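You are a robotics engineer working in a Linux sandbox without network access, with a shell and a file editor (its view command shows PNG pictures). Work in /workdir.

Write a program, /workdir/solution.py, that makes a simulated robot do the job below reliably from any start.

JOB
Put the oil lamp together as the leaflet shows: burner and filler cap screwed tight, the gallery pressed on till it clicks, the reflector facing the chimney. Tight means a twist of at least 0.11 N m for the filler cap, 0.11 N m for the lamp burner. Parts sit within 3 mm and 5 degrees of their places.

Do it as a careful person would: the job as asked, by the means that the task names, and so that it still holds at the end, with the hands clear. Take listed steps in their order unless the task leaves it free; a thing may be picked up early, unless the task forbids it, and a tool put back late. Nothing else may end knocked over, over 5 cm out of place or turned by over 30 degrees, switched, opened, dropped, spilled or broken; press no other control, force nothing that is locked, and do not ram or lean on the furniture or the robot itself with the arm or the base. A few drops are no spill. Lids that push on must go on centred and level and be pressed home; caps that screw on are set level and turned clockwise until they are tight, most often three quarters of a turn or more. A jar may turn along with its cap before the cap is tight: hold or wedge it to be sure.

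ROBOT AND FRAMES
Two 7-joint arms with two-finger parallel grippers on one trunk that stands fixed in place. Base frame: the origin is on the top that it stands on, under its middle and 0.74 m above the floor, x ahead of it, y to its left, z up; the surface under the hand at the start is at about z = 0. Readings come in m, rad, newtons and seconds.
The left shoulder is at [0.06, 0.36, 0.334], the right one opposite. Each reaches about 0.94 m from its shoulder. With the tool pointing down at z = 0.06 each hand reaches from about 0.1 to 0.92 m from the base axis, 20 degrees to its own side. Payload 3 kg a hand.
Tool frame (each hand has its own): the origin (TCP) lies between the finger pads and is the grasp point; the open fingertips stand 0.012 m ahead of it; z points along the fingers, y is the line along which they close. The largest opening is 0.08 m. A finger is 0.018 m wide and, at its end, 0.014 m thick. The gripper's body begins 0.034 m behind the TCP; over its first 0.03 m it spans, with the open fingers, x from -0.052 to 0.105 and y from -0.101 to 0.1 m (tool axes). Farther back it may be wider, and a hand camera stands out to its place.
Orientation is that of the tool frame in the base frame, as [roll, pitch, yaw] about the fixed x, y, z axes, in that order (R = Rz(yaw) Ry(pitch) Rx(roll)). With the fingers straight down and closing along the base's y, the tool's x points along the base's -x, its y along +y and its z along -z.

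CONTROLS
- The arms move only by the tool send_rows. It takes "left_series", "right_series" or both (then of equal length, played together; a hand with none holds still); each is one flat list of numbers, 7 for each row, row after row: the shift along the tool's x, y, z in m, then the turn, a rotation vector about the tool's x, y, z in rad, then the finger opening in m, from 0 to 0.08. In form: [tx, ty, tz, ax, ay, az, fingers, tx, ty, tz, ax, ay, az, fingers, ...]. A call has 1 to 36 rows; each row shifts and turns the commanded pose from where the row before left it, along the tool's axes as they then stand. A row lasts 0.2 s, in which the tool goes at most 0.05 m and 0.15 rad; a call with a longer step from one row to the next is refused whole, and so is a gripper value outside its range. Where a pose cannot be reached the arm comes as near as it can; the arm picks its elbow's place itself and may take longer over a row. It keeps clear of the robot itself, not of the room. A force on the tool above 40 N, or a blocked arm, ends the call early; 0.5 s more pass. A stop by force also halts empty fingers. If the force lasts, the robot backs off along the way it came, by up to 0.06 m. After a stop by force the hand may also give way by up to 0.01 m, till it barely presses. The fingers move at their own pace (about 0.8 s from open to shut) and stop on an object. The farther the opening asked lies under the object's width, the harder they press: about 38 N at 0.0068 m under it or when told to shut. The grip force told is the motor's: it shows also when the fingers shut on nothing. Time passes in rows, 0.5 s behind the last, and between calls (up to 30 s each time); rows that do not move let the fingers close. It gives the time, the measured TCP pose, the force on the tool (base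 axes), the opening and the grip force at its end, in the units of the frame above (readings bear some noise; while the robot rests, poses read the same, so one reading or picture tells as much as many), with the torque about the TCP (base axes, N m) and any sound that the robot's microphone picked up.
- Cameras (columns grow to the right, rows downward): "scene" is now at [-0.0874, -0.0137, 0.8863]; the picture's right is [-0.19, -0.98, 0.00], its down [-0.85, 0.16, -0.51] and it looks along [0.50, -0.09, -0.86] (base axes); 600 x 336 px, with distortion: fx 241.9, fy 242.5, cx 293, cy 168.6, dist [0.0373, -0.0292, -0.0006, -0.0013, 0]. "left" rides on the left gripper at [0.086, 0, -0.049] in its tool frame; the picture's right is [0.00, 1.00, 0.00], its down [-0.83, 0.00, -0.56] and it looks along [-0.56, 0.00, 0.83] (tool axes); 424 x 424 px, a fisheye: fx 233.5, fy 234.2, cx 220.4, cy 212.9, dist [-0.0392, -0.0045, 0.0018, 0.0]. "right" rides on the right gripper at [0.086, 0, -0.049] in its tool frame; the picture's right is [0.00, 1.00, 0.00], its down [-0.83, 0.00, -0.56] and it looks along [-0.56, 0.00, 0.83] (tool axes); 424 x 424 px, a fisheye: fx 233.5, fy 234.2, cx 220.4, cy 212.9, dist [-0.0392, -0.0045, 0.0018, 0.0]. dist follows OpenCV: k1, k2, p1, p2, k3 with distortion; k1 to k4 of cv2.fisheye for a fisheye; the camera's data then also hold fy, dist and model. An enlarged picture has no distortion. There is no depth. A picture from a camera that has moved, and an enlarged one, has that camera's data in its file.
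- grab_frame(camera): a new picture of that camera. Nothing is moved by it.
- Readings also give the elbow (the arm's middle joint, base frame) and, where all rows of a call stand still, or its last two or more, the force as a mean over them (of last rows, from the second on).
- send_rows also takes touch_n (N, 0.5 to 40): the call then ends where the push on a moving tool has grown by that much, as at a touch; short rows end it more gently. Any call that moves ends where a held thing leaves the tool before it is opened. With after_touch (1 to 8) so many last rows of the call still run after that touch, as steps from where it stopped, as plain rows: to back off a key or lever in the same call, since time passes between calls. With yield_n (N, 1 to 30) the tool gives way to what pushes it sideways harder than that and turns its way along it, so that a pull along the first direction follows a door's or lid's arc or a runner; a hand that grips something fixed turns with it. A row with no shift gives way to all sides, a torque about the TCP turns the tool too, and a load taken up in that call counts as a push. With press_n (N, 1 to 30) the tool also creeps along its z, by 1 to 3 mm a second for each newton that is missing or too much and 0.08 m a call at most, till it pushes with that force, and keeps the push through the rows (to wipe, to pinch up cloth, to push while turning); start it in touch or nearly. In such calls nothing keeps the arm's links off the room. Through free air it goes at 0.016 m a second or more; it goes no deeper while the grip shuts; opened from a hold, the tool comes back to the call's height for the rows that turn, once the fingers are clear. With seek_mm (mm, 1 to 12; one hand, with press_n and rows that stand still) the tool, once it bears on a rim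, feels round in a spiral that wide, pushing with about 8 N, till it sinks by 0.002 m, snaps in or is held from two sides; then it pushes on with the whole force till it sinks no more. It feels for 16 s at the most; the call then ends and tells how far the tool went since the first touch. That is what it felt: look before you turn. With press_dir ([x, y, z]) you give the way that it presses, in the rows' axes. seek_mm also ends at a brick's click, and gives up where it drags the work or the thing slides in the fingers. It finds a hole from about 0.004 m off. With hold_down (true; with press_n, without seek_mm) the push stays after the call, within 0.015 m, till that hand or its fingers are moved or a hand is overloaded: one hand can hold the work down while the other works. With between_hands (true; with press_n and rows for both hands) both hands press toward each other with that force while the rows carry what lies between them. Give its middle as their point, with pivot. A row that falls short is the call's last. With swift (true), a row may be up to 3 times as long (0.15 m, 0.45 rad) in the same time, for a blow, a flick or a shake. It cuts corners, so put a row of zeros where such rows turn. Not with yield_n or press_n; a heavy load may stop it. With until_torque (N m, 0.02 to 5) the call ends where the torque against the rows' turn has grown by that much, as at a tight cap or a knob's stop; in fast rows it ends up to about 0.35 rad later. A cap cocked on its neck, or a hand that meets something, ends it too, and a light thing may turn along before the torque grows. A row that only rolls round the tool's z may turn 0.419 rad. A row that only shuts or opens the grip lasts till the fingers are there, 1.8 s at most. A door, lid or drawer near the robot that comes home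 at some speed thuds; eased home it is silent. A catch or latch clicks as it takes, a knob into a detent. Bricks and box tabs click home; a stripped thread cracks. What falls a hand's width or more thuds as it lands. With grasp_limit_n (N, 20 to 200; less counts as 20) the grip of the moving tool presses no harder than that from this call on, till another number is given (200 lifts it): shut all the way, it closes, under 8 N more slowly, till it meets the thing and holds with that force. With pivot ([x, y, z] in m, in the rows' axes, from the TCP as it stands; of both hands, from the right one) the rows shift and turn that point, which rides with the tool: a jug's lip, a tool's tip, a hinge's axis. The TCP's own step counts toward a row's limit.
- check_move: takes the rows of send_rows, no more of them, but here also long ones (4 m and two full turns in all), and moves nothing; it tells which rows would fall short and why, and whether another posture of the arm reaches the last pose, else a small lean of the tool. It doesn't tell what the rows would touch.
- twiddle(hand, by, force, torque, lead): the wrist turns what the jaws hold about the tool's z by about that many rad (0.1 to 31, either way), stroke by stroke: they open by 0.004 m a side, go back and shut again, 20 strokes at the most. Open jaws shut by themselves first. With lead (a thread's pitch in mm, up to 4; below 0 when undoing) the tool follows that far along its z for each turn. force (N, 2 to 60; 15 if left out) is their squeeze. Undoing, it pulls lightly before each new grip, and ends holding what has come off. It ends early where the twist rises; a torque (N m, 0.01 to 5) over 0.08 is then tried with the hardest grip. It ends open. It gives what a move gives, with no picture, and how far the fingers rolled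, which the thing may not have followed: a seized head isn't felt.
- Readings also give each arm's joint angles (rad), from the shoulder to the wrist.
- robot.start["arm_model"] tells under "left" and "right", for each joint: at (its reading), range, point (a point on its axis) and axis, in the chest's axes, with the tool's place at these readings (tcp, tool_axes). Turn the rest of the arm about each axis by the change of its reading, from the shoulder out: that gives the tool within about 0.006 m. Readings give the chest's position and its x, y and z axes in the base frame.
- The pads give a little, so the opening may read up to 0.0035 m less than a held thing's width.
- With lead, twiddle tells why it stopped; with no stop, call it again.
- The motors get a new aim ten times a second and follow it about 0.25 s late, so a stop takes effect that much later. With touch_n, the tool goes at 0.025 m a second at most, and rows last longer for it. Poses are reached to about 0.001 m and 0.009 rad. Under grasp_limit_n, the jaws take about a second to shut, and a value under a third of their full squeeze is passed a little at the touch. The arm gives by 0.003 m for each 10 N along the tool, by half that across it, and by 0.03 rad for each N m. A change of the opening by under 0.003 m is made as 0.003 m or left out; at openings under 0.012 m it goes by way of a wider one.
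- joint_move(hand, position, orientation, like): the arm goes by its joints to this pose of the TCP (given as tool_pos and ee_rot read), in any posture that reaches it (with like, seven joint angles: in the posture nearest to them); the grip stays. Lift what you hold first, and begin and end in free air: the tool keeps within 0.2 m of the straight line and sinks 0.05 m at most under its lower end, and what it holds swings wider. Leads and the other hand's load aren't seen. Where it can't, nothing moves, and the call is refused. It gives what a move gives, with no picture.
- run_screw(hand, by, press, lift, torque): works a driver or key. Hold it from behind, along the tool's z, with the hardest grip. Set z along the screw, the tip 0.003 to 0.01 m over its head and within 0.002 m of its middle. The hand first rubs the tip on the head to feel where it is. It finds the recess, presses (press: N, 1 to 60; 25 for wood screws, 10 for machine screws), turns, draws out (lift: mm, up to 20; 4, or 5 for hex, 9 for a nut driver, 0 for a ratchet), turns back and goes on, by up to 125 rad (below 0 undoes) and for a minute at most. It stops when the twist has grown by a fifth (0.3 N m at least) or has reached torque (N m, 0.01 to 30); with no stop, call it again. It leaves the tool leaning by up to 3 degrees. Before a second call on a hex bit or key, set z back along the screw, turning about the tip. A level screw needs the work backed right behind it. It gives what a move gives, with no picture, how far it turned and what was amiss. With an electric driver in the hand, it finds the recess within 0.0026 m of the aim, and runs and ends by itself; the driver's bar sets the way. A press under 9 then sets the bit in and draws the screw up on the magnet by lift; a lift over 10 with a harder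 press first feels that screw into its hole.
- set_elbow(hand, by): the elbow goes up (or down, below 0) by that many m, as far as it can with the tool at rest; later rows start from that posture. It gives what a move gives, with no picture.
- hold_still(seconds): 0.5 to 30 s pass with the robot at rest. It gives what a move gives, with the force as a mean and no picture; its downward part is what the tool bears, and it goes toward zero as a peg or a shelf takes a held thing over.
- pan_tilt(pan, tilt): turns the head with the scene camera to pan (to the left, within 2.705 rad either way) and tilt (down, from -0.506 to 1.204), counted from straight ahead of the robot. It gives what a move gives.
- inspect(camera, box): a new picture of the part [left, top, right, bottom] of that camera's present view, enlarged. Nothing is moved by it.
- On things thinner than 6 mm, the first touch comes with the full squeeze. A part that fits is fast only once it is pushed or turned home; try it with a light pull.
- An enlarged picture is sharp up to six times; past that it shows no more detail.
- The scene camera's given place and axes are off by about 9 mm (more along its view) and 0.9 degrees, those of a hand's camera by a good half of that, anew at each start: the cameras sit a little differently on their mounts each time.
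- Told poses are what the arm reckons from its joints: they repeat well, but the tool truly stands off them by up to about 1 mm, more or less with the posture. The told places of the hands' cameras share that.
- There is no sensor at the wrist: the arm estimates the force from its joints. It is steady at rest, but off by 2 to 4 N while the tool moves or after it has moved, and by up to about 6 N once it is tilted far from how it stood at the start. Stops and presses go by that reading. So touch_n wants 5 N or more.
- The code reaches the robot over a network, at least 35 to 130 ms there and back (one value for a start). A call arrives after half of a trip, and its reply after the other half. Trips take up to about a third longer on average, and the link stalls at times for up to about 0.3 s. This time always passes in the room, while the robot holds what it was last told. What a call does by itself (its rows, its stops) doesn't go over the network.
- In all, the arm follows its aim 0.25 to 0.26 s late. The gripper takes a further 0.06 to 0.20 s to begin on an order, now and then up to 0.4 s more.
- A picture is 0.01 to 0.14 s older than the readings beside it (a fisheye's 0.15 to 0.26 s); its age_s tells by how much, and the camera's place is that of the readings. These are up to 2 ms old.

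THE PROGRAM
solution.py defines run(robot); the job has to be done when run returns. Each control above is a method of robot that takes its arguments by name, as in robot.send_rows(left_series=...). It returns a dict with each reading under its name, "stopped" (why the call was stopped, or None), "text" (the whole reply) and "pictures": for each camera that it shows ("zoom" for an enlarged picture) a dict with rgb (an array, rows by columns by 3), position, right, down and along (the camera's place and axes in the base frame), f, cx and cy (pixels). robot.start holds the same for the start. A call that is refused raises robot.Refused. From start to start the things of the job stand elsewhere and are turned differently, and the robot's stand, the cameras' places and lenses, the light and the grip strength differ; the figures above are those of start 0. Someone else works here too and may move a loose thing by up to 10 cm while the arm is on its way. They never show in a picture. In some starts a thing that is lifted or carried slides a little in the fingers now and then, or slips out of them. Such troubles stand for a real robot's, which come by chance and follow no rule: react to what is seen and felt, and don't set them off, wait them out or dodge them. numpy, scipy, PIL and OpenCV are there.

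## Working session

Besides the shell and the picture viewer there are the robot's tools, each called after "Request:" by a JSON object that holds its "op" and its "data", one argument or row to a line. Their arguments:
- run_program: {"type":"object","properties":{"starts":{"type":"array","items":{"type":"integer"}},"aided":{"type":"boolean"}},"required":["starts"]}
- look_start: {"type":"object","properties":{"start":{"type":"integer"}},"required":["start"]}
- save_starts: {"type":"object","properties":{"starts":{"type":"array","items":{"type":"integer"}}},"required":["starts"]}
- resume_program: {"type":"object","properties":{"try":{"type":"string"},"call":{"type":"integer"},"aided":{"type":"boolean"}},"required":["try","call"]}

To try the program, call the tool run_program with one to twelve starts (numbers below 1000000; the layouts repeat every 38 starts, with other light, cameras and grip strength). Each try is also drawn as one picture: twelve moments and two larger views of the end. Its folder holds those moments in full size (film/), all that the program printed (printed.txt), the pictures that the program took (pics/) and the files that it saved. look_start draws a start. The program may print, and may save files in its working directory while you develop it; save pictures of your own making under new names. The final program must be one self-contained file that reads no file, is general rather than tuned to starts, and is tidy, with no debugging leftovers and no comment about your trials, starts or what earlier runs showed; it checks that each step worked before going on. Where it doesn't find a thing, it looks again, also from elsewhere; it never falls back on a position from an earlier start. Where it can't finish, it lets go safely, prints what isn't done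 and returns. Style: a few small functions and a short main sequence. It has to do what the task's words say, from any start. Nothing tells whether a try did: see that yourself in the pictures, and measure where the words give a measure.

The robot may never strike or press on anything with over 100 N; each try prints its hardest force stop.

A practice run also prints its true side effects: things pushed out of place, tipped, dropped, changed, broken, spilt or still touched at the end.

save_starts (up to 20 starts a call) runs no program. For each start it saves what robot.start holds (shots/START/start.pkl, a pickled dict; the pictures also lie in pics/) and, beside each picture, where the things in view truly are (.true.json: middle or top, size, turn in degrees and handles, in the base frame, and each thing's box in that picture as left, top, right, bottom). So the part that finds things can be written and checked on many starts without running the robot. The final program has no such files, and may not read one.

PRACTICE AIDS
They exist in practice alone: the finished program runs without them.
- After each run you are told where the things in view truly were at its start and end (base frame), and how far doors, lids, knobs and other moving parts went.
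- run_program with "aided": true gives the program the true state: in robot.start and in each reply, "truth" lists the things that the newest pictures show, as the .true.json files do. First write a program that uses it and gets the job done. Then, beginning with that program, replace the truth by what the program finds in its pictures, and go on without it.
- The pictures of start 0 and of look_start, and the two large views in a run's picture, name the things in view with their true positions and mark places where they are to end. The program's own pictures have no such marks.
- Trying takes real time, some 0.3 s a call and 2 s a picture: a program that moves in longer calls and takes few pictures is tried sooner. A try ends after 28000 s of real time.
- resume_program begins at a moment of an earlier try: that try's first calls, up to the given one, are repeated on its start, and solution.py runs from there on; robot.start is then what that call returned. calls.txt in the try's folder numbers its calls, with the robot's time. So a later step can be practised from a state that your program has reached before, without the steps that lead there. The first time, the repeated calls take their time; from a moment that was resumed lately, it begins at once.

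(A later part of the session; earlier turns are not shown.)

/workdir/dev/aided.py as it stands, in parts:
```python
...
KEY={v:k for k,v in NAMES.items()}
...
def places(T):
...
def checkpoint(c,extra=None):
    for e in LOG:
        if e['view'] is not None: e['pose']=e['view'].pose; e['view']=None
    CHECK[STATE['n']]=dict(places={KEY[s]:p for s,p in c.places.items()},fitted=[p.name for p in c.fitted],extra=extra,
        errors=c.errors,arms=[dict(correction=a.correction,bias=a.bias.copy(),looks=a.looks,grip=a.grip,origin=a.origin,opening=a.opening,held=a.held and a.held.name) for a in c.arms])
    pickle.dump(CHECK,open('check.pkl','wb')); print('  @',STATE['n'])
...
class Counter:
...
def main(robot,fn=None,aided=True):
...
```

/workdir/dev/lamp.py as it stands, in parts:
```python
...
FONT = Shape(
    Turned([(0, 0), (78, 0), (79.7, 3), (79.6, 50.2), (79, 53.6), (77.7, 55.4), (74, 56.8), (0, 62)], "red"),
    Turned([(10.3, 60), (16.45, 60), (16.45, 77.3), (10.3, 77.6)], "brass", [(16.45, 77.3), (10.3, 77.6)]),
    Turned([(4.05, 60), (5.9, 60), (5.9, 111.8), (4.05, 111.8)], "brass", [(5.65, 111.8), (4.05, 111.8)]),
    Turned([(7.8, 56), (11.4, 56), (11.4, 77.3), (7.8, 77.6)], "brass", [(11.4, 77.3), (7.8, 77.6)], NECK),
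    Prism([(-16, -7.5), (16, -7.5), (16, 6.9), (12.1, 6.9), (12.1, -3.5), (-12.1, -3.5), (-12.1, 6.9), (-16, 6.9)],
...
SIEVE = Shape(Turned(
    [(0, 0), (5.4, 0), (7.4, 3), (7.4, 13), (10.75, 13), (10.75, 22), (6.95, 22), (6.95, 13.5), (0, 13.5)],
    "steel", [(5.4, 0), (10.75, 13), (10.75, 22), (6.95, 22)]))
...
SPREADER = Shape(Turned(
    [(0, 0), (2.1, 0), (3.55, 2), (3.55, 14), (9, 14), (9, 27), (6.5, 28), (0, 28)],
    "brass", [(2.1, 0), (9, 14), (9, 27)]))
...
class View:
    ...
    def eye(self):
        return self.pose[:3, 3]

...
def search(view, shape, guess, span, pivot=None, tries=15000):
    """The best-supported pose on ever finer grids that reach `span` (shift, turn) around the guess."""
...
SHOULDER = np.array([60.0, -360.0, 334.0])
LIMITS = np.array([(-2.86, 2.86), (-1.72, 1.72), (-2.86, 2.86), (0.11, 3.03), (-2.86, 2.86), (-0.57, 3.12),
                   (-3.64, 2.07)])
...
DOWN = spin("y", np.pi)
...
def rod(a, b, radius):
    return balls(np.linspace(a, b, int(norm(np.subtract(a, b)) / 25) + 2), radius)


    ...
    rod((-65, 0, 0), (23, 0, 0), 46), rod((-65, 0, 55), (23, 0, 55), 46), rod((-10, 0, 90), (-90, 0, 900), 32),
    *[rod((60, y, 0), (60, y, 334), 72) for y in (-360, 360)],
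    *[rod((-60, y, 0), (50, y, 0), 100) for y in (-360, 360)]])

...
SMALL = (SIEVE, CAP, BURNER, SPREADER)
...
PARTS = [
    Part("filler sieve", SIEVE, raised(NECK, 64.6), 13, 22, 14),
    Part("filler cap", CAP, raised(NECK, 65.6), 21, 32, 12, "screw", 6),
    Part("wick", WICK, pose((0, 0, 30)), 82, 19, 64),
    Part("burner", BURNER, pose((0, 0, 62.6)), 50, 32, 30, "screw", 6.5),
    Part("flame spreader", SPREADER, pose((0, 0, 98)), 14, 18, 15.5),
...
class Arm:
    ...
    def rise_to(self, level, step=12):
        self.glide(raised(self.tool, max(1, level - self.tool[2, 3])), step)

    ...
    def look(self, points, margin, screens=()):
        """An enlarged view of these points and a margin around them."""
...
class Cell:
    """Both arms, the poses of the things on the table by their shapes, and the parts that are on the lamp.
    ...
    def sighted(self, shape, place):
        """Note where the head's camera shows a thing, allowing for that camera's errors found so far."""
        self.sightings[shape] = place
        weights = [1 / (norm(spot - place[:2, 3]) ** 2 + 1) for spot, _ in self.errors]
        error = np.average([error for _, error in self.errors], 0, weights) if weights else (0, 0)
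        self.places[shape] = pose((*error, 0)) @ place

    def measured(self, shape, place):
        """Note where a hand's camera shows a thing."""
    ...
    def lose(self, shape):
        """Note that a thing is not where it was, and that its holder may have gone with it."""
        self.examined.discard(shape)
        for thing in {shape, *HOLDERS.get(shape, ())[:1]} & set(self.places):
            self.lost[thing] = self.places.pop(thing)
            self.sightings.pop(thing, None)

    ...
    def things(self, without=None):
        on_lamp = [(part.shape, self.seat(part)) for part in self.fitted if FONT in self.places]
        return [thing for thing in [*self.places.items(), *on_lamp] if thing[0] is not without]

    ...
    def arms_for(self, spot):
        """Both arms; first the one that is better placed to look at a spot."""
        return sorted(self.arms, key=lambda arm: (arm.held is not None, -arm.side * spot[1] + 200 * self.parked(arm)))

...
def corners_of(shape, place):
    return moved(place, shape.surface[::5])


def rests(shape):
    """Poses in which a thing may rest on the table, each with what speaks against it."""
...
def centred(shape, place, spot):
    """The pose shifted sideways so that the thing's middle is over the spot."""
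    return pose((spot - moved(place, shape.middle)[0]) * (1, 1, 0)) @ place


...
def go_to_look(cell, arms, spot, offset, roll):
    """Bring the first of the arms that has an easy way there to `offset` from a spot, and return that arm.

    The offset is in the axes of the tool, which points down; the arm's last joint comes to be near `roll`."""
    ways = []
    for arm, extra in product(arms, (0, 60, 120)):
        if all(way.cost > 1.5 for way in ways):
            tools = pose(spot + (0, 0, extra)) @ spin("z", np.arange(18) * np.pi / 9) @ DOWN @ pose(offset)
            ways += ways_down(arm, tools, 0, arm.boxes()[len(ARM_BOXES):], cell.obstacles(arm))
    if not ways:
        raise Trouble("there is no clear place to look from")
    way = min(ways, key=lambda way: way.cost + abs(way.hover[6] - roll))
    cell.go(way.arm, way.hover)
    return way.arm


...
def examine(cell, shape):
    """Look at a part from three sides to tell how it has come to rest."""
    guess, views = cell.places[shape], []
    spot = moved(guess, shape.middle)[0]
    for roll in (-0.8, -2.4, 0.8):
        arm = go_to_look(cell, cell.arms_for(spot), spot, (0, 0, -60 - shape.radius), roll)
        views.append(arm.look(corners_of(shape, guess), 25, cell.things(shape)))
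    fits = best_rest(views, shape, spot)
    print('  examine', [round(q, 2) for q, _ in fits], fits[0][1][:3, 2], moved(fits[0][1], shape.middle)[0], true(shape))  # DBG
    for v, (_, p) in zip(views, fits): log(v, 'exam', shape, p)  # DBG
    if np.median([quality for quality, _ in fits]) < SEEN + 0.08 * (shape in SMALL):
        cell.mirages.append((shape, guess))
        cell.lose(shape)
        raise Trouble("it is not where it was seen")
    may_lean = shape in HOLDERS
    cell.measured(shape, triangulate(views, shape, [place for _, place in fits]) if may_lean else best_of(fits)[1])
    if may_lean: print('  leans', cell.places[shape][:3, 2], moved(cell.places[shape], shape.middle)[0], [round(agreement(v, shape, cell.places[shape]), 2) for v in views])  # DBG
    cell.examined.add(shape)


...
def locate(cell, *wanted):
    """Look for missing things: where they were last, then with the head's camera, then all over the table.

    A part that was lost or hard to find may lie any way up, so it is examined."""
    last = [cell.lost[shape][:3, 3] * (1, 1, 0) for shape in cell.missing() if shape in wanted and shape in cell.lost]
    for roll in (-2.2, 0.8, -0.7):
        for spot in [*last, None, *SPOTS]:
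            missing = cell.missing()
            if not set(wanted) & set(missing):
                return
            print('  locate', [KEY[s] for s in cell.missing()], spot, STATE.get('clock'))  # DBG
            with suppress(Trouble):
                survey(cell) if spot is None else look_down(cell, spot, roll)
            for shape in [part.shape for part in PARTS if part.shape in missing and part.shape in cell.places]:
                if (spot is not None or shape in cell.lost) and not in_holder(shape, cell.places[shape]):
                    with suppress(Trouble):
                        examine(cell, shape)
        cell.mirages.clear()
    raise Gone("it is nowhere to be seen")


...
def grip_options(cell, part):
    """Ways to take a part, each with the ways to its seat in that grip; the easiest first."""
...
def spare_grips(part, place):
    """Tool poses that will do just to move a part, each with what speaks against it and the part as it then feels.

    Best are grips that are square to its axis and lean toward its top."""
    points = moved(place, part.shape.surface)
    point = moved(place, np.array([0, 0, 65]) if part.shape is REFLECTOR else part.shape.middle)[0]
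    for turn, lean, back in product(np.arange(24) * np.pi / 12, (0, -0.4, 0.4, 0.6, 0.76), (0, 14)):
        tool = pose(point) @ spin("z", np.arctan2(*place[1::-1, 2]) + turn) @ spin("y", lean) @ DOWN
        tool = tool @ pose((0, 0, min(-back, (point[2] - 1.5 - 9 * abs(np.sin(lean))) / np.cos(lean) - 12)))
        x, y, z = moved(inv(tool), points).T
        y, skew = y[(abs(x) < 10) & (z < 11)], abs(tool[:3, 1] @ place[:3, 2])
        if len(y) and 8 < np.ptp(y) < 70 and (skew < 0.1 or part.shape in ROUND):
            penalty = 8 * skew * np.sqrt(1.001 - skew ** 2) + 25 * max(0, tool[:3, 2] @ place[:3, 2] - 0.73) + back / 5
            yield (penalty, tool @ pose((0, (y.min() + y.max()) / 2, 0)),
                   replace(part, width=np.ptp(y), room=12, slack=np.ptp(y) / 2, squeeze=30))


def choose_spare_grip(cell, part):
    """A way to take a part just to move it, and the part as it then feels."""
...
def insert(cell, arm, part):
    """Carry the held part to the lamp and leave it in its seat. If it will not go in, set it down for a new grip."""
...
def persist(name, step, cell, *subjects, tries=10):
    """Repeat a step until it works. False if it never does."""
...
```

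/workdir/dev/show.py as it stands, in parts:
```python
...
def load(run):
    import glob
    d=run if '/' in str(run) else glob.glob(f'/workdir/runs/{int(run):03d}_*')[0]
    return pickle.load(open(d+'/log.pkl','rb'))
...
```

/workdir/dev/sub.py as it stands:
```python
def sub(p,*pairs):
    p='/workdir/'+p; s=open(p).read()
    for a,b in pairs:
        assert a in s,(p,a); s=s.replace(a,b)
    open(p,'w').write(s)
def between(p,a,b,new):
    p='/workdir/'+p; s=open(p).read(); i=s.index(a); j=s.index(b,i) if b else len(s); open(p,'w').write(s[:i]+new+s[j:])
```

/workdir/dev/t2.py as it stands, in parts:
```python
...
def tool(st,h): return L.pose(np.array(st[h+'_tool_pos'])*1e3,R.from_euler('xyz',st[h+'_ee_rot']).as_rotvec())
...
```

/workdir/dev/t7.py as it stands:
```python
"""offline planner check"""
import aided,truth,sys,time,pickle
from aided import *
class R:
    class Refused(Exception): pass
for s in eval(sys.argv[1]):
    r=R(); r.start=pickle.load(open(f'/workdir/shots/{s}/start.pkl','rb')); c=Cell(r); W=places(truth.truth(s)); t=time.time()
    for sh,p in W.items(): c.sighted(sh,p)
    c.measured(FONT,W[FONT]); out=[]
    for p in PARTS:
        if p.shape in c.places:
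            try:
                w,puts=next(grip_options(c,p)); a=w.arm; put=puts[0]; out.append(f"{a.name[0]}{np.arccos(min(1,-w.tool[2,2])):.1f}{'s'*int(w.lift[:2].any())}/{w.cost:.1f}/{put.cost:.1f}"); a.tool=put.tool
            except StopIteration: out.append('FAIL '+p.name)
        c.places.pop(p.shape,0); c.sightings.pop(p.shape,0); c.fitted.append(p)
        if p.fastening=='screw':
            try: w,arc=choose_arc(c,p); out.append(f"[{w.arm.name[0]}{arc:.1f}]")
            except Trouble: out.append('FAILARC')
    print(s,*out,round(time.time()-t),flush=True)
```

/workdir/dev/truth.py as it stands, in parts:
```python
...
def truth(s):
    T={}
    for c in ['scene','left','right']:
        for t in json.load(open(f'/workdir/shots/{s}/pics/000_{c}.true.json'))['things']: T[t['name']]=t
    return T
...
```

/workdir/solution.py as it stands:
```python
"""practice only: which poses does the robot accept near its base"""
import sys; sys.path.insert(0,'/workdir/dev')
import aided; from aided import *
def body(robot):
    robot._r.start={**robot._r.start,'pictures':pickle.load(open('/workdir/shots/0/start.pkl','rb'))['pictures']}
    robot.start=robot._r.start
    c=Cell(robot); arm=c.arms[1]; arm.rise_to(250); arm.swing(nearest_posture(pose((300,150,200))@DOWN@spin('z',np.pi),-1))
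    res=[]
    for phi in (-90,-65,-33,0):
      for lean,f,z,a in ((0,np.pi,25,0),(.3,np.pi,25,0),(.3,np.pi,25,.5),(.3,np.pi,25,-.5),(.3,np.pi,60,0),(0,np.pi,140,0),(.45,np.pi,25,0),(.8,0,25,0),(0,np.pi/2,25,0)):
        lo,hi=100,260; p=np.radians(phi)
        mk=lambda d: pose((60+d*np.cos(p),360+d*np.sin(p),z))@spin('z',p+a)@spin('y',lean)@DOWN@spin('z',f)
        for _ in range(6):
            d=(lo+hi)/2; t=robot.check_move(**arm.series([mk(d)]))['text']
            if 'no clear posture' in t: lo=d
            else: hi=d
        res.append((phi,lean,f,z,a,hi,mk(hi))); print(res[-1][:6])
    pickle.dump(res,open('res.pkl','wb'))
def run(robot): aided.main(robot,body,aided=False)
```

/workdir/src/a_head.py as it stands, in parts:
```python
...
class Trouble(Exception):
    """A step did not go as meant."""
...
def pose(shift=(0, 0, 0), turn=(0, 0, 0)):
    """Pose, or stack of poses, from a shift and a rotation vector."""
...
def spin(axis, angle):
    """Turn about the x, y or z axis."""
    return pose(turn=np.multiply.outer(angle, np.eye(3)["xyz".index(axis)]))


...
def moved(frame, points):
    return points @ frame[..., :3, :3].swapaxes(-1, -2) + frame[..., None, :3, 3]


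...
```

```bash
cd /workdir/dev; cat > /tmp/e.py <<'EOF'
from sub import sub as _s
def sub(p,a,b): _s("src/"+p+".py",(a,b))
sub('d_arm','(0.11, 3.03)','(0.62, 3.03)')
sub('d_arm','''    *[rod((60, y, 0), (60, y, 334), 72) for y in (-360, 360)],
    *[rod((-60, y, 0), (50, y, 0), 100) for y in (-360, 360)]])''','''    *[rod((60, y, 0), (*end, z), radius) for y in (-360, 360)
      for *end, z, radius in ((60, y, 334, 72), (60, y, 85, 99), (-60, y, 0, 100))]])''')
sub('h_look','''    The offset is in the axes of the tool, which points down; the arm's last joint comes to be near `roll`."""
    ways = []
    for arm, extra in product(arms, (0, 60, 120)):
        if all(way.cost > 1.5 for way in ways):
            tools = pose(spot + (0, 0, extra)) @ spin("z", np.arange(18) * np.pi / 9) @ DOWN @ pose(offset)
''','''    The offset is in the axes of the tool, which points down unless it has to lean; the arm's last joint comes to
    be near `roll`."""
    ways, headings = [], spin("z", np.arange(18) * np.pi / 9)
    for lean, arm, extra in product((0, 0.5), arms, (0, 60, 120)):
        if all(way.cost > 1.5 + 3 * lean for way in ways):
            tools = pose(spot + (0, 0, extra)) @ headings @ spin("y", -lean) @ DOWN @ pose(offset)
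''')
sub('h_look','''        arm = go_to_look(cell, cell.arms_for(spot), spot, (0, 0, -60 - shape.radius), roll)
        views.append(arm.look(corners_of(shape, guess), 25, cell.things(shape)))
''','''        with suppress(Trouble):
            arm = go_to_look(cell, cell.arms_for(spot), spot, (0, 0, -60 - shape.radius), roll)
            views.append(arm.look(corners_of(shape, guess), 25, cell.things(shape)))
    if not views:
        raise Trouble("there is no way to look at it closely")
''')
EOF
PYTHONPATH=.:$PYTHONPATH python3 /tmp/e.py; python3 build.py; cp /tmp/t7a.txt /tmp/t7a0.txt; cp /tmp/t7b.txt /tmp/t7b0.txt; (python3 t7.py "range(0,19)" > /tmp/t7a.txt &  python3 t7.py "range(19,38)" > /tmp/t7b.txt; wait); diff <(cat /tmp/t7a0.txt /tmp/t7b0.txt | sed 's/ [0-9]*$//') <(cat /tmp/t7a.txt /tmp/t7b.txt | sed 's/ [0-9]*$//') | grep '^[<>]' | sort -k2,2n -s | cut -c1-170
```

```text
unused [] undefined [] lines 1761 long []
< 1 r0.3/0.6/0.6 r0.0/0.2/0.6 [r4.2] r0.0/0.1/0.4 l0.3/0.9/0.3 [r4.2] r1.0/1.3/0.7 r0.0/0.8/0.9 l0.0/1.0/0.1 l1.1/2.7/0.4
> 1 r0.3/0.7/0.6 r0.0/0.2/0.6 [r4.2] l0.0/0.0/0.5 l0.3/0.9/0.3 [r4.2] r1.0/1.3/0.7 r0.0/0.8/0.9 l0.0/1.0/0.1 l1.1/2.7/0.4
< 2 r0.3/0.6/2.6 l0.3/1.4/0.5 [l4.2] r0.0/0.0/0.7 l0.0/0.0/0.3 [l4.2] r0.0/0.1/0.9 l0.0/0.7/0.9 l0.3/1.0/0.0 r0.9/2.4/0.5
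> 2 r0.4/1.0/2.7 l0.3/1.4/0.5 [l4.2] r0.0/0.0/0.7 l0.0/0.0/0.3 [l4.2] r0.0/0.1/0.9 l0.0/0.7/0.9 l0.3/1.1/0.0 r0.9/2.4/0.5
< 3 r0.3/0.9/1.6 l0.0/0.2/0.6 [l4.2] r0.5/0.9/0.6 r0.3/0.5/0.4 [r4.2] r0.0/1.3/1.0 l0.4/0.9/0.2 r1.1/0.6/0.3
> 3 r0.4/1.6/1.6 l0.0/0.2/0.6 [l4.2] r0.5/1.1/0.4 r0.3/0.5/0.4 [r4.2] r0.0/1.3/1.0 l0.4/0.9/0.2 r1.1/0.6/0.3
< 5 l0.0/0.1/1.0 r0.0/0.1/0.9 [l4.0] l0.0/0.4/0.5 r0.0/0.8/0.4 [l4.2] r0.3/0.4/0.7 l0.0/1.7/0.9 l0.0/0.3/0.1 r1.1/0.7/0.9
> 5 l0.0/0.1/1.0 r0.0/0.1/0.9 [l4.0] l0.0/0.4/0.5 r0.0/0.8/0.4 [l4.2] r0.3/0.8/0.7 l0.0/2.7/0.9 l0.0/0.3/0.1 r1.1/0.7/0.9
< 7 l0.0/0.5/1.0 l0.0/0.1/0.6 [l4.0] r0.0/0.0/0.7 r0.3/0.7/0.5 [l4.2] r0.0/0.6/0.9 l0.0/0.6/0.9 l0.6/1.7/0.1 r0.8/0.3/4.5
> 7 l0.0/0.5/1.0 l0.0/0.1/0.6 [l4.0] r0.0/0.0/0.7 r0.3/0.8/0.5 [l4.2] r0.0/0.6/0.9 l0.0/0.6/0.9 r0.5/2.4/0.0 r0.8/0.3/4.5
< 8 r0.0/0.2/1.0 l0.4/0.7/0.3 [r4.2] r0.3/0.1/0.5 r0.3/1.0/0.3 [r4.2] r0.0/1.1/0.6 l0.0/0.6/1.5 l0.3/0.4/0.2 r1.1/0.5/0.3
> 8 r0.0/0.2/1.0 l0.4/0.7/0.3 [r4.2] r0.3/0.2/0.5 r0.4/0.9/0.4 [r4.2] r0.0/1.1/0.6 l0.0/0.6/1.5 l0.3/0.4/0.2 r1.1/0.5/0.3
< 10 r0.0/0.4/1.2 r0.5/1.3/0.7 [l1.6] r0.0/0.0/0.5 r0.0/0.1/0.3 [r4.2] r0.4/1.2/0.8 l0.0/2.1/0.9 l0.0/0.1/0.0 r0.8/0.9/1.5
> 10 r0.0/1.2/1.2 r0.5/1.3/0.7 [l1.6] r0.0/0.0/0.5 r0.0/0.9/0.3 [r4.2] r0.4/1.2/0.8 l0.0/2.1/0.9 l0.0/0.1/0.0 r0.8/0.9/1.5
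< 11 r0.4/0.9/3.6 r0.6/0.4/1.8 [l4.0] l0.3/0.6/0.4 l0.0/0.1/0.3 [l4.2] l0.0/0.0/0.7 l0.0/0.5/0.9 l0.4/0.4/0.2 r1.1/1.2/0.9
> 11 r0.4/1.7/3.6 r0.6/0.6/1.8 [l4.0] l0.3/0.6/0.4 l0.0/0.1/0.3 [l4.2] l0.0/0.0/0.7 l0.0/0.5/0.9 l0.4/0.4/0.2 r1.1/1.2/0.9
< 12 r0.3/1.1/2.3 l0.0/0.1/0.6 [l4.2] r0.5/0.2/0.6 r0.0/0.9/0.4 [l4.2] r0.0/0.2/0.8 r0.0/1.4/1.1 r0.0/2.8/0.1 r1.1/0.8/4.1
> 12 r0.3/1.3/2.3 l0.0/0.1/0.6 [l4.2] r0.5/0.2/0.6 r0.0/0.9/0.4 [l4.2] r0.0/0.2/0.8 r0.0/1.4/1.1 r0.0/2.8/0.1 r1.1/0.8/4.1
< 15 r0.0/0.1/1.1 r0.0/0.1/0.7 [r4.0] l0.0/0.3/1.9 r0.5/0.8/0.4 [r4.2] r0.9/1.4/0.7 r0.0/1.3/0.9 l0.0/0.1/0.8 l0.9/0.3/0.5
> 15 r0.0/0.1/1.1 r0.0/0.1/0.7 [r4.0] l0.0/0.3/1.9 r0.5/1.2/0.4 [r4.2] r0.9/1.6/0.7 r0.0/1.3/0.9 l0.0/0.1/0.8 l0.9/0.6/0.5
< 16 l0.0/0.1/2.7 r0.3/1.5/0.3 [r4.0] l0.3/0.8/0.5 r0.0/0.1/0.3 [r4.2] l0.0/0.9/1.4 r0.0/0.9/0.9 l0.0/0.3/0.4 l0.9/1.9/1.3
> 16 l0.0/0.1/2.7 l0.6/2.3/0.4 [r4.0] l0.3/0.8/0.5 r0.0/0.1/0.3 [r4.2] l0.0/0.9/1.4 r0.0/0.9/0.9 l0.0/0.3/0.4 l0.9/1.9/1.3
< 17 l0.4/1.0/1.1 r0.0/0.1/1.7 [r4.2] r0.4/0.3/0.6 l0.0/0.3/2.8 [r4.2] l0.0/0.0/3.3 r0.0/2.2/0.9 l0.0/1.0/1.6 r1.1/0.5/0.3
> 17 l0.4/1.0/1.1 r0.0/0.1/1.7 [r4.2] r0.5/0.6/0.6 l0.0/0.3/2.8 [r4.2] l0.0/0.0/3.3 r0.0/2.2/0.9 l0.0/1.0/1.6 r1.1/0.5/0.3
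< 18 r0.6/0.7/0.8 l0.0/0.1/0.6 [r4.0] l0.0/0.8/0.4 r0.0/0.1/0.3 [r4.2] r0.0/0.4/0.6 l0.0/1.6/0.9 l0.3/0.8/0.1 r1.1/0.4/0.6
> 18 r0.4/1.4/0.8 l0.0/0.1/0.6 [r4.0] l0.0/0.8/0.4 r0.0/0.1/0.3 [r4.2] r0.0/0.4/0.6 l0.0/1.6/0.9 l0.3/0.8/0.1 r1.1/0.4/0.6
< 21 l0.0/0.2/2.0 l0.0/0.1/1.7 [l4.2] l0.0/2.5/0.4 l0.0/3.4/0.3 [l4.2] l0.0/1.0/0.7 l0.0/0.6/0.9 l0.0/0.0/0.1 l0.9/0.5/0.7
> 21 l0.0/0.2/2.0 l0.0/0.1/1.8 [l4.2] l0.0/2.5/0.4 l0.0/3.4/0.3 [l4.2] l0.0/1.0/0.7 l0.0/0.6/0.9 l0.0/0.0/0.1 l0.9/0.5/0.7
< 24 r0.4/0.8/0.6 [r4.0] r0.0/0.8/0.4 r0.3/0.6/0.4 [r4.2] r0.0/0.1/0.7 l0.3/1.4/0.8 l0.3/0.6/0.1 r0.9/1.8/1.4
> 24 r0.4/0.8/0.6 [r4.0] r0.0/0.8/0.4 r0.3/0.8/0.4 [r4.2] r0.0/0.1/0.7 l0.3/2.2/0.8 l0.3/0.6/0.1 r0.9/1.8/1.4
< 25 l0.0/0.6/1.0 r0.3/0.2/1.2 [l4.0] l0.0/0.1/0.5 r0.0/0.0/0.9 [l4.2] l0.0/0.1/0.7 l0.3/1.3/0.8 l0.0/0.0/0.1 r0.9/0.8/1.4
> 25 l0.0/0.6/1.0 r0.3/0.2/1.2 [l4.0] l0.0/0.1/0.5 r0.0/0.0/0.9 [l4.2] l0.0/0.1/0.7 l0.3/1.4/0.8 l0.0/0.0/0.1 r0.9/0.8/1.4
< 26 r0.8/1.8/2.9 r0.0/0.2/1.0 [r1.5] r0.3/0.1/0.5 l0.6/0.9/0.6 [r4.2] r0.3/0.5/0.7 r0.0/1.3/0.9 l0.3/0.1/1.3 l0.9/1.6/0.5
> 26 l0.8s/2.9/2.1 r0.0/0.2/1.0 [r1.5] r0.3/0.3/0.5 l0.6/0.9/0.6 [r4.2] r0.3/0.5/0.7 r0.0/1.3/0.9 l0.3/0.1/1.3 l0.9/1.6/0.5
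< 27 l0.3/2.8/0.7 l0.3/1.4/0.4 [l4.2] r0.0/0.1/2.4 l0.0/0.1/0.3 [l4.2] l0.0/0.2/0.7 l0.3/1.3/0.9 r0.8/1.3/0.1 r0.9/3.4/0.7
> 27 l0.5/2.2/0.8 l0.3/1.4/0.4 [l4.2] r0.0/0.1/2.4 l0.0/0.1/0.3 [l4.2] l0.0/0.2/0.7 l0.3/1.4/0.9 r0.8/1.3/0.1 r0.9/3.4/0.7
< 28 l0.8/1.0/0.9 r0.0/0.8/0.6 [l4.2] l0.0/0.5/1.6 r0.6/0.4/0.3 [r4.2] l0.0/0.1/1.9 r0.0/1.0/0.9 l0.0/0.1/0.7 l1.1/0.5/0.5
> 28 l0.8/1.0/0.9 r0.0/0.8/0.6 [l4.2] l0.0/0.5/1.6 r0.6/0.5/0.3 [r4.2] l0.0/0.1/1.9 r0.0/1.0/0.9 l0.0/0.1/0.7 l1.1/0.5/0.5
< 30 r0.3/0.8/1.1 r0.0/0.3/0.7 [r4.2] r0.0/0.0/0.4 r0.0/0.6/0.3 [r4.2] l0.4/0.4/0.7 l0.0/0.5/2.1 r0.0/0.3/0.1 r1.1/0.8/2.0
> 30 r0.4/0.6/1.1 r0.0/0.3/0.7 [r4.2] r0.0/0.0/0.4 r0.0/0.6/0.3 [r4.2] l0.4/0.4/0.7 l0.0/0.6/2.1 r0.0/0.3/0.1 r1.1/0.8/2.0
< 32 r0.0/0.1/1.0 r0.3/0.7/0.4 [r4.0] r0.0/0.7/0.5 r0.0/0.4/0.3 [r4.2] r0.3/0.2/0.7 r0.0/0.8/0.9 l0.0/0.2/0.0 r1.1/0.5/0.3
> 32 r0.0/0.1/1.0 r0.4/1.3/0.4 [r4.0] r0.0/0.7/0.5 r0.0/0.4/0.3 [r4.2] r0.3/0.2/0.7 r0.0/0.8/0.9 l0.0/0.2/0.0 r1.1/0.5/0.3
< 33 l0.0/0.2/1.0 l0.0/0.8/0.6 [l1.9] r0.0/0.1/1.8 r0.3/0.1/0.6 [l4.0] l0.0/0.1/0.6 l0.0/1.5/0.9 r0.5/1.0/0.1 r1.1/1.8/3.3
> 33 l0.0/0.2/1.0 l0.0/0.8/0.6 [l1.9] r0.0/0.1/1.8 r0.3/0.2/0.6 [l4.0] l0.0/0.1/0.6 l0.0/1.5/0.9 r0.5/1.0/0.1 r1.1/1.8/3.3
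< 34 r0.0/0.4/1.2 l0.0/0.2/0.6 [l4.2] r0.0/0.4/0.4 r0.3/0.2/0.4 [l4.2] r0.0/0.1/0.7 l0.3/0.7/0.9 l0.6/0.9/0.2 r1.1/0.7/0.5
> 34 r0.0/0.5/1.2 l0.0/0.2/0.6 [l4.2] r0.0/0.4/0.4 r0.3/0.2/0.4 [l4.2] r0.0/0.1/0.7 l0.3/0.8/0.9 l0.6/0.9/0.2 r1.1/0.7/0.5
< 35 r0.0/0.1/1.0 r0.3/0.3/0.6 [r4.2] l0.0/2.4/0.4 r0.0/0.1/0.3 [r4.2] r0.0/0.1/0.6 l0.3/0.8/0.8 l0.0/0.2/0.0 r1.1/0.6/1.1
> 35 r0.0/0.1/1.0 r0.3/0.3/0.6 [r4.2] l0.0/2.4/0.4 l0.0/0.1/0.3 [l4.2] r0.0/0.1/0.6 l0.3/0.8/0.8 l0.0/0.2/0.0 r1.1/0.6/1.1
< 36 r0.3/0.2/0.9 r0.3/0.9/0.6 [r4.2] r0.0/0.1/0.4 l1.0/1.5/0.3 [r4.2] r0.4/1.3/0.7 r0.0/2.5/0.9 l0.6/0.5/0.3 l0.8/0.6/1.9
> 36 r0.3/0.2/0.9 r0.3/0.9/0.6 [r4.2] r0.0/0.1/0.4 l1.0/1.6/0.3 [r4.2] r0.4/1.3/0.7 r0.0/2.5/0.9 l0.6/0.5/0.3 l0.8/0.6/1.9
```

```bash
cd /workdir; grep -h "MOVED" runs/0*/out.txt | python3 -c "
import sys,re,numpy as np,collections
c=collections.Counter(); seen=set()
for l in sys.stdin:
    m=re.search(r'MOVED \d+ (.*?) \[(.*?)\] \[(.*?)\]',l)
    a,b=(np.array(eval(x))*1000 for x in m.group(2,3)); d=np.linalg.norm(a-b)
    k=(m.group(1),*b.round(-1))
    if 45<d<105 and k not in seen:
        seen.add(k); c[m.group(1)]+=1
        print(m.group(1),a[:2],b[:2],round(d),round(min(np.hypot(b[0]-60,abs(b[1])-360),999)), round(np.degrees(np.arctan2(*(b-a)[1::-1]))))
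print(c)"; ls runs/*/out.txt | wc -l
```

```text
filler sieve [330. 340.] [367. 389.] 61 308 53
filler cap [94. 63.] [141. 129.] 81 245 55
chimney gallery [  49. -151.] [ 52. -79.] 72 281 88
filler cap [451. 286.] [414. 235.] 63 375 -126
filler cap [90. 35.] [ 84. -25.] 60 336 -96
lamp burner [214. 298.] [216. 239.] 59 197 -88
chimney gallery [  86. -157.] [  47. -120.] 54 240 137
filler sieve [414. 263.] [412. 346.] 83 352 91
chimney gallery [ 403. -226.] [ 331. -155.] 101 340 135
filler sieve [293. 489.] [237. 433.] 79 191 -135
lamp burner [432. 471.] [385. 486.] 49 349 162
lamp burner [263. 208.] [274. 274.] 67 231 81
filler sieve [112. -36.] [67. -1.] 57 359 142
filler cap [512. 216.] [504. 272.] 57 453 98
filler cap [504. 272.] [468. 354.] 90 408 114
lamp burner [462. 129.] [557. 129.] 95 548 0
lamp burner [557. 129.] [557.  66.] 63 577 -90
filler cap [101. 169.] [174. 179.] 74 214 8
filler cap [174. 179.] [ 94. 190.] 81 173 172
lamp burner [346.  58.] [353.  11.] 48 456 -82
flame spreader [258.  60.] [218.  -4.] 75 389 -122
filler sieve [256. 326.] [245. 257.] 70 212 -99
filler sieve [584. 228.] [657. 188.] 83 621 -29
filler sieve [310.  57.] [321. 144.] 88 339 83
lamp burner [143. 214.] [156. 159.] 57 223 -77
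lamp burner [121.  93.] [104.  27.] 68 336 -104
flame spreader [213. 161.] [231.  97.] 66 314 -74
flame spreader [231.  97.] [270. 133.] 53 309 43
filler cap [325. 382.] [363. 415.] 50 308 41
filler cap [363. 415.] [348. 355.] 62 288 -104
filler sieve [ 63. 198.] [ 49. 111.] 88 249 -99
filler sieve [538. 312.] [454. 320.] 84 396 175
filler cap [426.  84.] [371.  27.] 79 456 -134
filler cap [126. 237.] [175. 286.] 69 137 45
Counter({'filler cap': 11, 'filler sieve': 9, 'lamp burner': 8, 'chimney gallery': 3, 'flame spreader': 3})
106
```

```bash
cd /workdir; cat > dev/x8.py <<'EOF'
"""practice only: the spreader on its head near the base"""
import sys; sys.path.insert(0,'/workdir/dev')
import aided; from aided import *
def body(robot):
    robot.start={**robot._r.start,'pictures':pickle.load(open('/workdir/shots/3/start.pkl','rb'))['pictures']}
    cell=Cell(robot); cell.fitted=PARTS[:4]
    for a in cell.arms: a.opening=80; a.rise_to(400,step=40)
    for a in cell.arms: persist('cam',calibrate_on_font,cell,a)
    checkpoint(cell)
    if SPREADER in cell.places: cell.lose(SPREADER)
    print(persist('spreader',assemble,cell,PARTS[4]))
def run(robot): aided.main(robot,body,aided=False)
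EOF
cp dev/x8.py solution.py
cat > dev/mc.py <<'EOF'
"""offline: can a part that was pushed aside still be taken?"""
import aided,truth,sys,time,pickle
from aided import *
class R:
    class Refused(Exception): pass
    def check_move(s,**k): return {'text':''}
for s in eval(sys.argv[1]):
    rng=np.random.default_rng(s+int(sys.argv[2])); W=places(truth.truth(s))
    for i in (0,1,3,4,5,6):
      p=PARTS[i]
      if p.shape not in W: continue
      for rep in range(2 if p.shape in SMALL else 1):
        r=R(); r.start=pickle.load(open(f'/workdir/shots/{s}/start.pkl','rb')); c=Cell(r); t=time.time()
        for sh,q in W.items(): c.sighted(sh,q)
        c.measured(FONT,W[FONT])
        for q in PARTS[:i]: c.places.pop(q.shape,0); c.sightings.pop(q.shape,0); c.fitted.append(q)
        others=np.vstack([moved(q,sh.surface) for sh,q in c.things(p.shape)])
        for _ in range(100):
            a=rng.uniform(0,6.28); spot=W[p.shape][:3,3]*(1,1,0)+rng.uniform(50,98)*np.array([np.cos(a),np.sin(a),0])
            rs=rests(p.shape); rest=rs[rng.integers(1,len(rs))][0] if p.shape in(SPREADER,SIEVE) and rep else np.eye(4)
            if p.shape is SPREADER and rep and rng.random()<.3: rest=rs[-1][0]
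            pl=centred(p.shape,rest,spot); pts=moved(pl,p.shape.surface)
            if cdist(pts,others).min()>8 and np.hypot(pts[:,0]-60,abs(pts[:,1])-360).min()>90 and (pts[:,0].min()>60 or abs(abs(pts[:,1])-360).min()>105) and 0<spot[0]<720: break
        c.sightings.pop(p.shape,0); c.places[p.shape]=pl
        o=next(grip_options(c,p),None)
        if o: res=f'ok {o[0].cost:.1f}'
        else:
            try: w,f=choose_spare_grip(c,p); res=f'spare {w.cost:.1f}'
            except Trouble: res='FAIL'
        near=min(((cdist(pts,moved(q,sh.surface)).min().round(),KEY[sh]) for sh,q in c.things(p.shape)))
        print(s,p.name,spot[:2].round(),round(pl[2,2],1),res,near,round(np.hypot(spot[0]-60,abs(spot[1])-360)),round(time.time()-t),flush=True)
EOF
cd dev; nohup nice python3 mc.py "range(38)" 0 > /tmp/mc0.txt 2>&1 &
```

```text
(no output)
```

Request:
{"op": "resume_program", "data": {
  "try": "043_start269",
  "call": 361,
  "aided": true
}}

```text
start 269: the program ran to its end; ended at 1001 s after 174 calls; force stops 0; side effects: none; picture: runs/047_start269/film.png
truly, at the start (base frame, m): oil lamp font middle [0.3, 0.0, 0.056], turned -129.0 degrees; filler sieve middle [0.145, 0.255, 0.011], turned 114.0 degrees; round wick middle [0.27, 0.351, 0.045], turned -86.0 degrees; flame spreader middle [0.105, 0.186, 0.014], turned -35.0 degrees; glass chimney middle [0.194, -0.265, 0.075], turned 44.0 degrees; lamp reflector middle [0.36, -0.233, 0.097], turned -113.0 degrees; filler cap middle [0.451, 0.286, 0.013], turned 166.0 degrees; lamp burner middle [0.043, 0.128, 0.022], turned 130.0 degrees; chimney gallery middle [0.424, -0.383, 0.013], turned 138.0 degrees; lamp leaflet middle [0.569, -0.074, 0.133], turned -93.0 degrees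; slotted block middle [0.363, -0.234, 0.018], turned -113.0 degrees; lamp parts rack middle [0.275, 0.282, 0.008], turned -86.0 degrees
truly, at the end (base frame, m): 
spreader: there is no clear way to grip it
spreader: there is no clear way to grip it
spreader: there is no clear way to grip it
spreader: there is no clear way to grip it
spreader: there is no clear way to grip it
spreader: there is no clear way to grip it
spreader: there is no clear way to grip it
spreader: there is no clear way to grip it
spreader: there is no clear way to grip it
spreader: there is no clear way to grip it
real 1090 cpu 259 calls 174
```

```bash
cd /workdir; cut -c1-200 runs/047_start269/out.txt | head -24; wc -l /tmp/mc0.txt; grep -c " ok " /tmp/mc0.txt; grep -v " ok " /tmp/mc0.txt | cut -c1-150
```

```text
  locate ['lamp leaflet', 'oil lamp font', 'slotted block', 'lamp reflector', 'lamp parts rack', 'glass chimney', 'chimney gallery', 'flame spreader'] None 583.1
    route 124 [0, np.int32(1)] 4.7 [-2. 50.]
cal [-2.84 -1.17 -2.54  7.23  4.63  0.81] [  287.18    -4.11    -0.      -0.      -0.   -2273.27] [0.83, 0.8, 0.82, 0.83]
cal [ 4.23  2.01  1.1   6.79 -3.13 -6.73] [  286.93    -3.93    -0.      -0.      -0.   -2277.46] [0.84, 0.88, 0.89, 0.89]
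  @ 50
  locate ['flame spreader'] [127.07 248.03  -0.  ] 666.2
  examine [0.89, 0.9, 0.89] [ 0.  0. -1.] [131.8  248.19  13.85] 
spreader: there is no clear way to grip it
  locate ['flame spreader'] [131.87 248.2    0.  ] 689.9
  found flame spreader [135.89 250.01  -0.  ] 1.0 1.53
  examine [0.89, 0.89, 0.9] [ 0.  0. -1.] [132.14 247.98  13.92] 
spreader: there is no clear way to grip it
  locate ['flame spreader'] [132.21 247.99   0.  ] 724.2
  found flame spreader [135.62 249.96  -0.01] 1.0 1.48
  examine [0.9, 0.89, 0.89] [ 0.  0. -1.] [132.04 248.14  13.93] 
spreader: there is no clear way to grip it
  locate ['flame spreader'] [132.12 248.14   0.  ] 758.7
  found flame spreader [135.64 250.05  -0.  ] 1.0 1.45
  examine [0.89, 0.89, 0.9] [ 0.  0. -1.] [132.05 247.99  13.92] 
spreader: there is no clear way to grip it
  locate ['flame spreader'] [132.11 248.01   0.  ] 792.3
  found flame spreader [135.71 249.89  -0.  ] 1.0 1.45
  examine [0.9, 0.9, 0.9] [ 0.  0. -1.] [131.95 247.98  13.91] 
spreader: there is no clear way to grip it
372 /tmp/mc0.txt
325
0 flame spreader [395.  11.] 0.4 spare 3.7 (np.float64(26.0), 'lamp parts rack') 484 4
1 flame spreader [178. 403.] 0.0 FAIL (np.float64(305.0), 'oil lamp font') 126 2
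2 filler sieve [ 49. 183.] -1.0 spare 3.1 (np.float64(145.0), 'post') 177 4
4 filler sieve [304.  70.] 0.0 spare 6.9 (np.float64(27.0), 'oil lamp font') 379 6
5 flame spreader [161. 312.] -1.0 FAIL (np.float64(230.0), 'lamp parts rack') 112 2
6 flame spreader [192. 305.] -1.0 spare 4.4 (np.float64(242.0), 'oil lamp font') 143 2
6 gallery [ 183. -317.] 1.0 FAIL (np.float64(124.0), 'slotted block') 130 13
7 flame spreader [146. 207.] 0.4 spare 4.7 (np.float64(178.0), 'post') 175 4
8 filler sieve [411. 322.] 0.0 spare 1.2 (np.float64(27.0), 'lamp parts rack') 353 4
9 filler sieve [160.   6.] 0.3 spare 4.3 (np.float64(34.0), 'flame spreader') 368 5
9 flame spreader [161. -37.] 0.0 spare 4.8 (np.float64(25.0), 'chimney gallery') 338 7
10 flame spreader [252. -38.] 1.0 FAIL (np.float64(10.0), 'oil lamp font') 375 28
11 filler sieve [127. 273.] 1.0 FAIL (np.float64(46.0), 'filler cap') 110 12
11 filler sieve [ 35. 189.] 0.0 spare 4.6 (np.float64(64.0), 'filler cap') 172 4
11 flame spreader [463. -19.] 0.4 FAIL (np.float64(12.0), 'slotted block') 528 4
12 filler sieve [176. 360.] 1.0 FAIL (np.float64(65.0), 'lamp parts rack') 116 10
12 filler sieve [198. 319.] 0.3 FAIL (np.float64(38.0), 'lamp parts rack') 144 4
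13 flame spreader [480. 292.] -1.0 spare 1.8 (np.float64(160.0), 'lamp parts rack') 426 3
13 gallery [ 301. -218.] 1.0 spare 2.6 (np.float64(30.0), 'slotted block') 279 18
14 filler sieve [511. 225.] 0.0 spare 2.0 (np.float64(22.0), 'lamp leaflet') 471 4
14 flame spreader [402.  13.] 0.0 spare 1.0 (np.float64(53.0), 'oil lamp font') 487 8
15 flame spreader [243. 367.] -1.0 spare 2.1 (np.float64(105.0), 'lamp parts rack') 183 3
16 flame spreader [433. 473.] -1.0 spare 1.8 (np.float64(67.0), 'lamp parts rack') 389 2
18 filler sieve [161. 364.] 1.0 FAIL (np.float64(153.0), 'lamp burner') 101 10
19 flame spreader [357.  -8.] 1.0 FAIL (np.float64(28.0), 'slotted block') 461 26
19 flame spreader [466.  83.] 0.0 spare 5.1 (np.float64(19.0), 'lamp leaflet') 491 5
20 flame spreader [ 314. -210.] -1.0 spare 6.7 (np.float64(22.0), 'chimney gallery') 295 3
21 filler sieve [ 394. -109.] 0.0 spare 1.9 (np.float64(53.0), 'glass chimney') 418 6
21 flame spreader [222.  16.] -1.0 spare 1.8 (np.float64(70.0), 'oil lamp font') 380 5
22 filler sieve [534.  51.] 0.0 spare 5.0 (np.float64(18.0), 'lamp leaflet') 566 6
24 flame spreader [465. 113.] 0.0 spare 1.7 (np.float64(50.0), 'lamp leaflet') 474 6
25 filler sieve [423.  89.] 0.0 spare 3.2 (np.float64(9.0), 'lamp parts rack') 453 5
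25 gallery [  95. -233.] 1.0 spare 10.5 (np.float64(116.0), 'oil lamp font') 132 17
26 filler sieve [235. 383.] 0.3 spare 13.1 (np.float64(24.0), 'lamp burner') 177 4
26 flame spreader [356. 327.] 0.0 spare 1.3 (np.float64(24.0), 'lamp parts rack') 297 3
27 flame spreader [347. -94.] -1.0 spare 1.8 (np.float64(31.0), 'oil lamp font') 391 4
28 flame spreader [460. 351.] -1.0 spare 2.3 (np.float64(29.0), 'lamp parts rack') 400 3
30 filler sieve [322. 369.] 0.0 spare 2.3 (np.float64(38.0), 'flame spreader') 262 4
31 filler sieve [628. 197.] 1.0 FAIL (np.float64(21.0), 'lamp leaflet') 590 13
31 filler sieve [550. 164.] 0.0 FAIL (np.float64(12.0), 'lamp leaflet') 528 4
32 flame spreader [148. 261.] -1.0 FAIL (np.float64(144.0), 'lamp parts rack') 132 2
33 flame spreader [450. -53.] -1.0 spare 2.3 (np.float64(83.0), 'lamp leaflet') 497 5
34 flame spreader [389. 234.] -1.0 spare 1.8 (np.float64(128.0), 'lamp leaflet') 352 4
35 gallery [ 172. -320.] 1.0 FAIL (np.float64(170.0), 'glass chimney') 119 12
36 flame spreader [ 390. -134.] -1.0 spare 1.8 (np.float64(62.0), 'slotted block') 400 4
37 filler sieve [177. 327.] 0.0 FAIL (np.float64(96.0), 'lamp burner') 121 3
37 flame spreader [391. 190.] 0.4 spare 1.8 (np.float64(9.0), 'lamp parts rack') 372 4
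```

```bash
cd /workdir/dev; pkill -f mc.py; cat > /tmp/e.py <<'EOF'
from sub import sub as _s
def sub(p,a,b): _s("src/"+p+".py",(a,b))
sub('j_job','(0, -0.4, 0.4, 0.6, 0.76), (0, 14)):','(0, -0.52, -0.4, 0.4, 0.6, 0.76), (0, 10, 14)):')
EOF
PYTHONPATH=.:$PYTHONPATH python3 /tmp/e.py; python3 build.py; cat > /tmp/k.py <<'EOF'
import aided,truth,pickle,time
from aided import *
class R:
    class Refused(Exception): pass
    def check_move(s,**k): return {'text':''}
r=R(); r.start=pickle.load(open('/workdir/shots/3/start.pkl','rb')); c=Cell(r); W=places(truth.truth(3))
for sh,q in W.items(): c.sighted(sh,q)
c.measured(FONT,W[FONT])
for q in PARTS[:4]: c.places.pop(q.shape,0); c.sightings.pop(q.shape,0); c.fitted.append(q)
p=PARTS[4]; rs=rests(SPREADER)
for d in (140,133,127,121):
  out=[]
  for k in (len(rs)-1,1,7,13,19,25,31,37,43):
    if k>=len(rs): continue
    c.places[SPREADER]=pl=centred(SPREADER,rs[k][0],np.array([60,360,0])+d*np.array([72,-112,0])/133)
    try: w,f=choose_spare_grip(c,p); out.append(f"{pl[2,2]:.1f}:{w.arm.name[0]}{w.cost:.1f}/{np.arccos(-w.tool[2,2]):.2f}/{f.width:.0f}/{w.tool[2,3]:.0f}")
    except Trouble: out.append(f'{pl[2,2]:.1f}:FAIL')
  print(d,out,flush=True)
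EOF
time PYTHONPATH=.:$PYTHONPATH python3 /tmp/k.py
```

```text
unused [] undefined [] lines 1761 long []
140 ['-1.0:r4.5/0.76/18/21', '0.4:r5.5/0.40/26/16', '0.4:r2.7/0.40/18/16', '0.4:r5.7/0.40/28/16', '0.4:r2.7/0.40/18/16', '0.0:r3.0/0.40/28/16', '0.0:r2.7/0.40/18/16', '0.0:r3.0/0.40/28/16', '0.0:r2.7/0.40/18/16']
133 ['-1.0:r8.5/0.52/12/26', '0.4:r8.7/0.40/21/21', '0.4:r8.0/0.40/20/21', '0.4:r9.2/0.40/20/21', '0.4:r8.0/0.40/22/21', '0.0:r8.8/0.40/19/22', '0.0:r8.4/0.40/18/22', '0.0:r8.2/0.40/28/22', '0.0:r8.2/0.40/21/22']
127 ['-1.0:r8.7/0.52/9/26', '0.4:FAIL', '0.4:FAIL', '0.4:FAIL', '0.4:FAIL', '0.0:FAIL', '0.0:FAIL', '0.0:FAIL', '0.0:FAIL']
121 ['-1.0:FAIL', '0.4:FAIL', '0.4:FAIL', '0.4:FAIL', '0.4:FAIL', '0.0:FAIL', '0.0:FAIL', '0.0:FAIL', '0.0:FAIL']
real	2m45.665s
user	2m40.920s
sys	0m0.190s
```

```bash
cd /workdir; cp dev/final.py solution.py; cp dev/final.py final_048.py; rm -rf src_v7; cp -r src src_v7; pgrep -fa python | head
```

```text
(no output)
```

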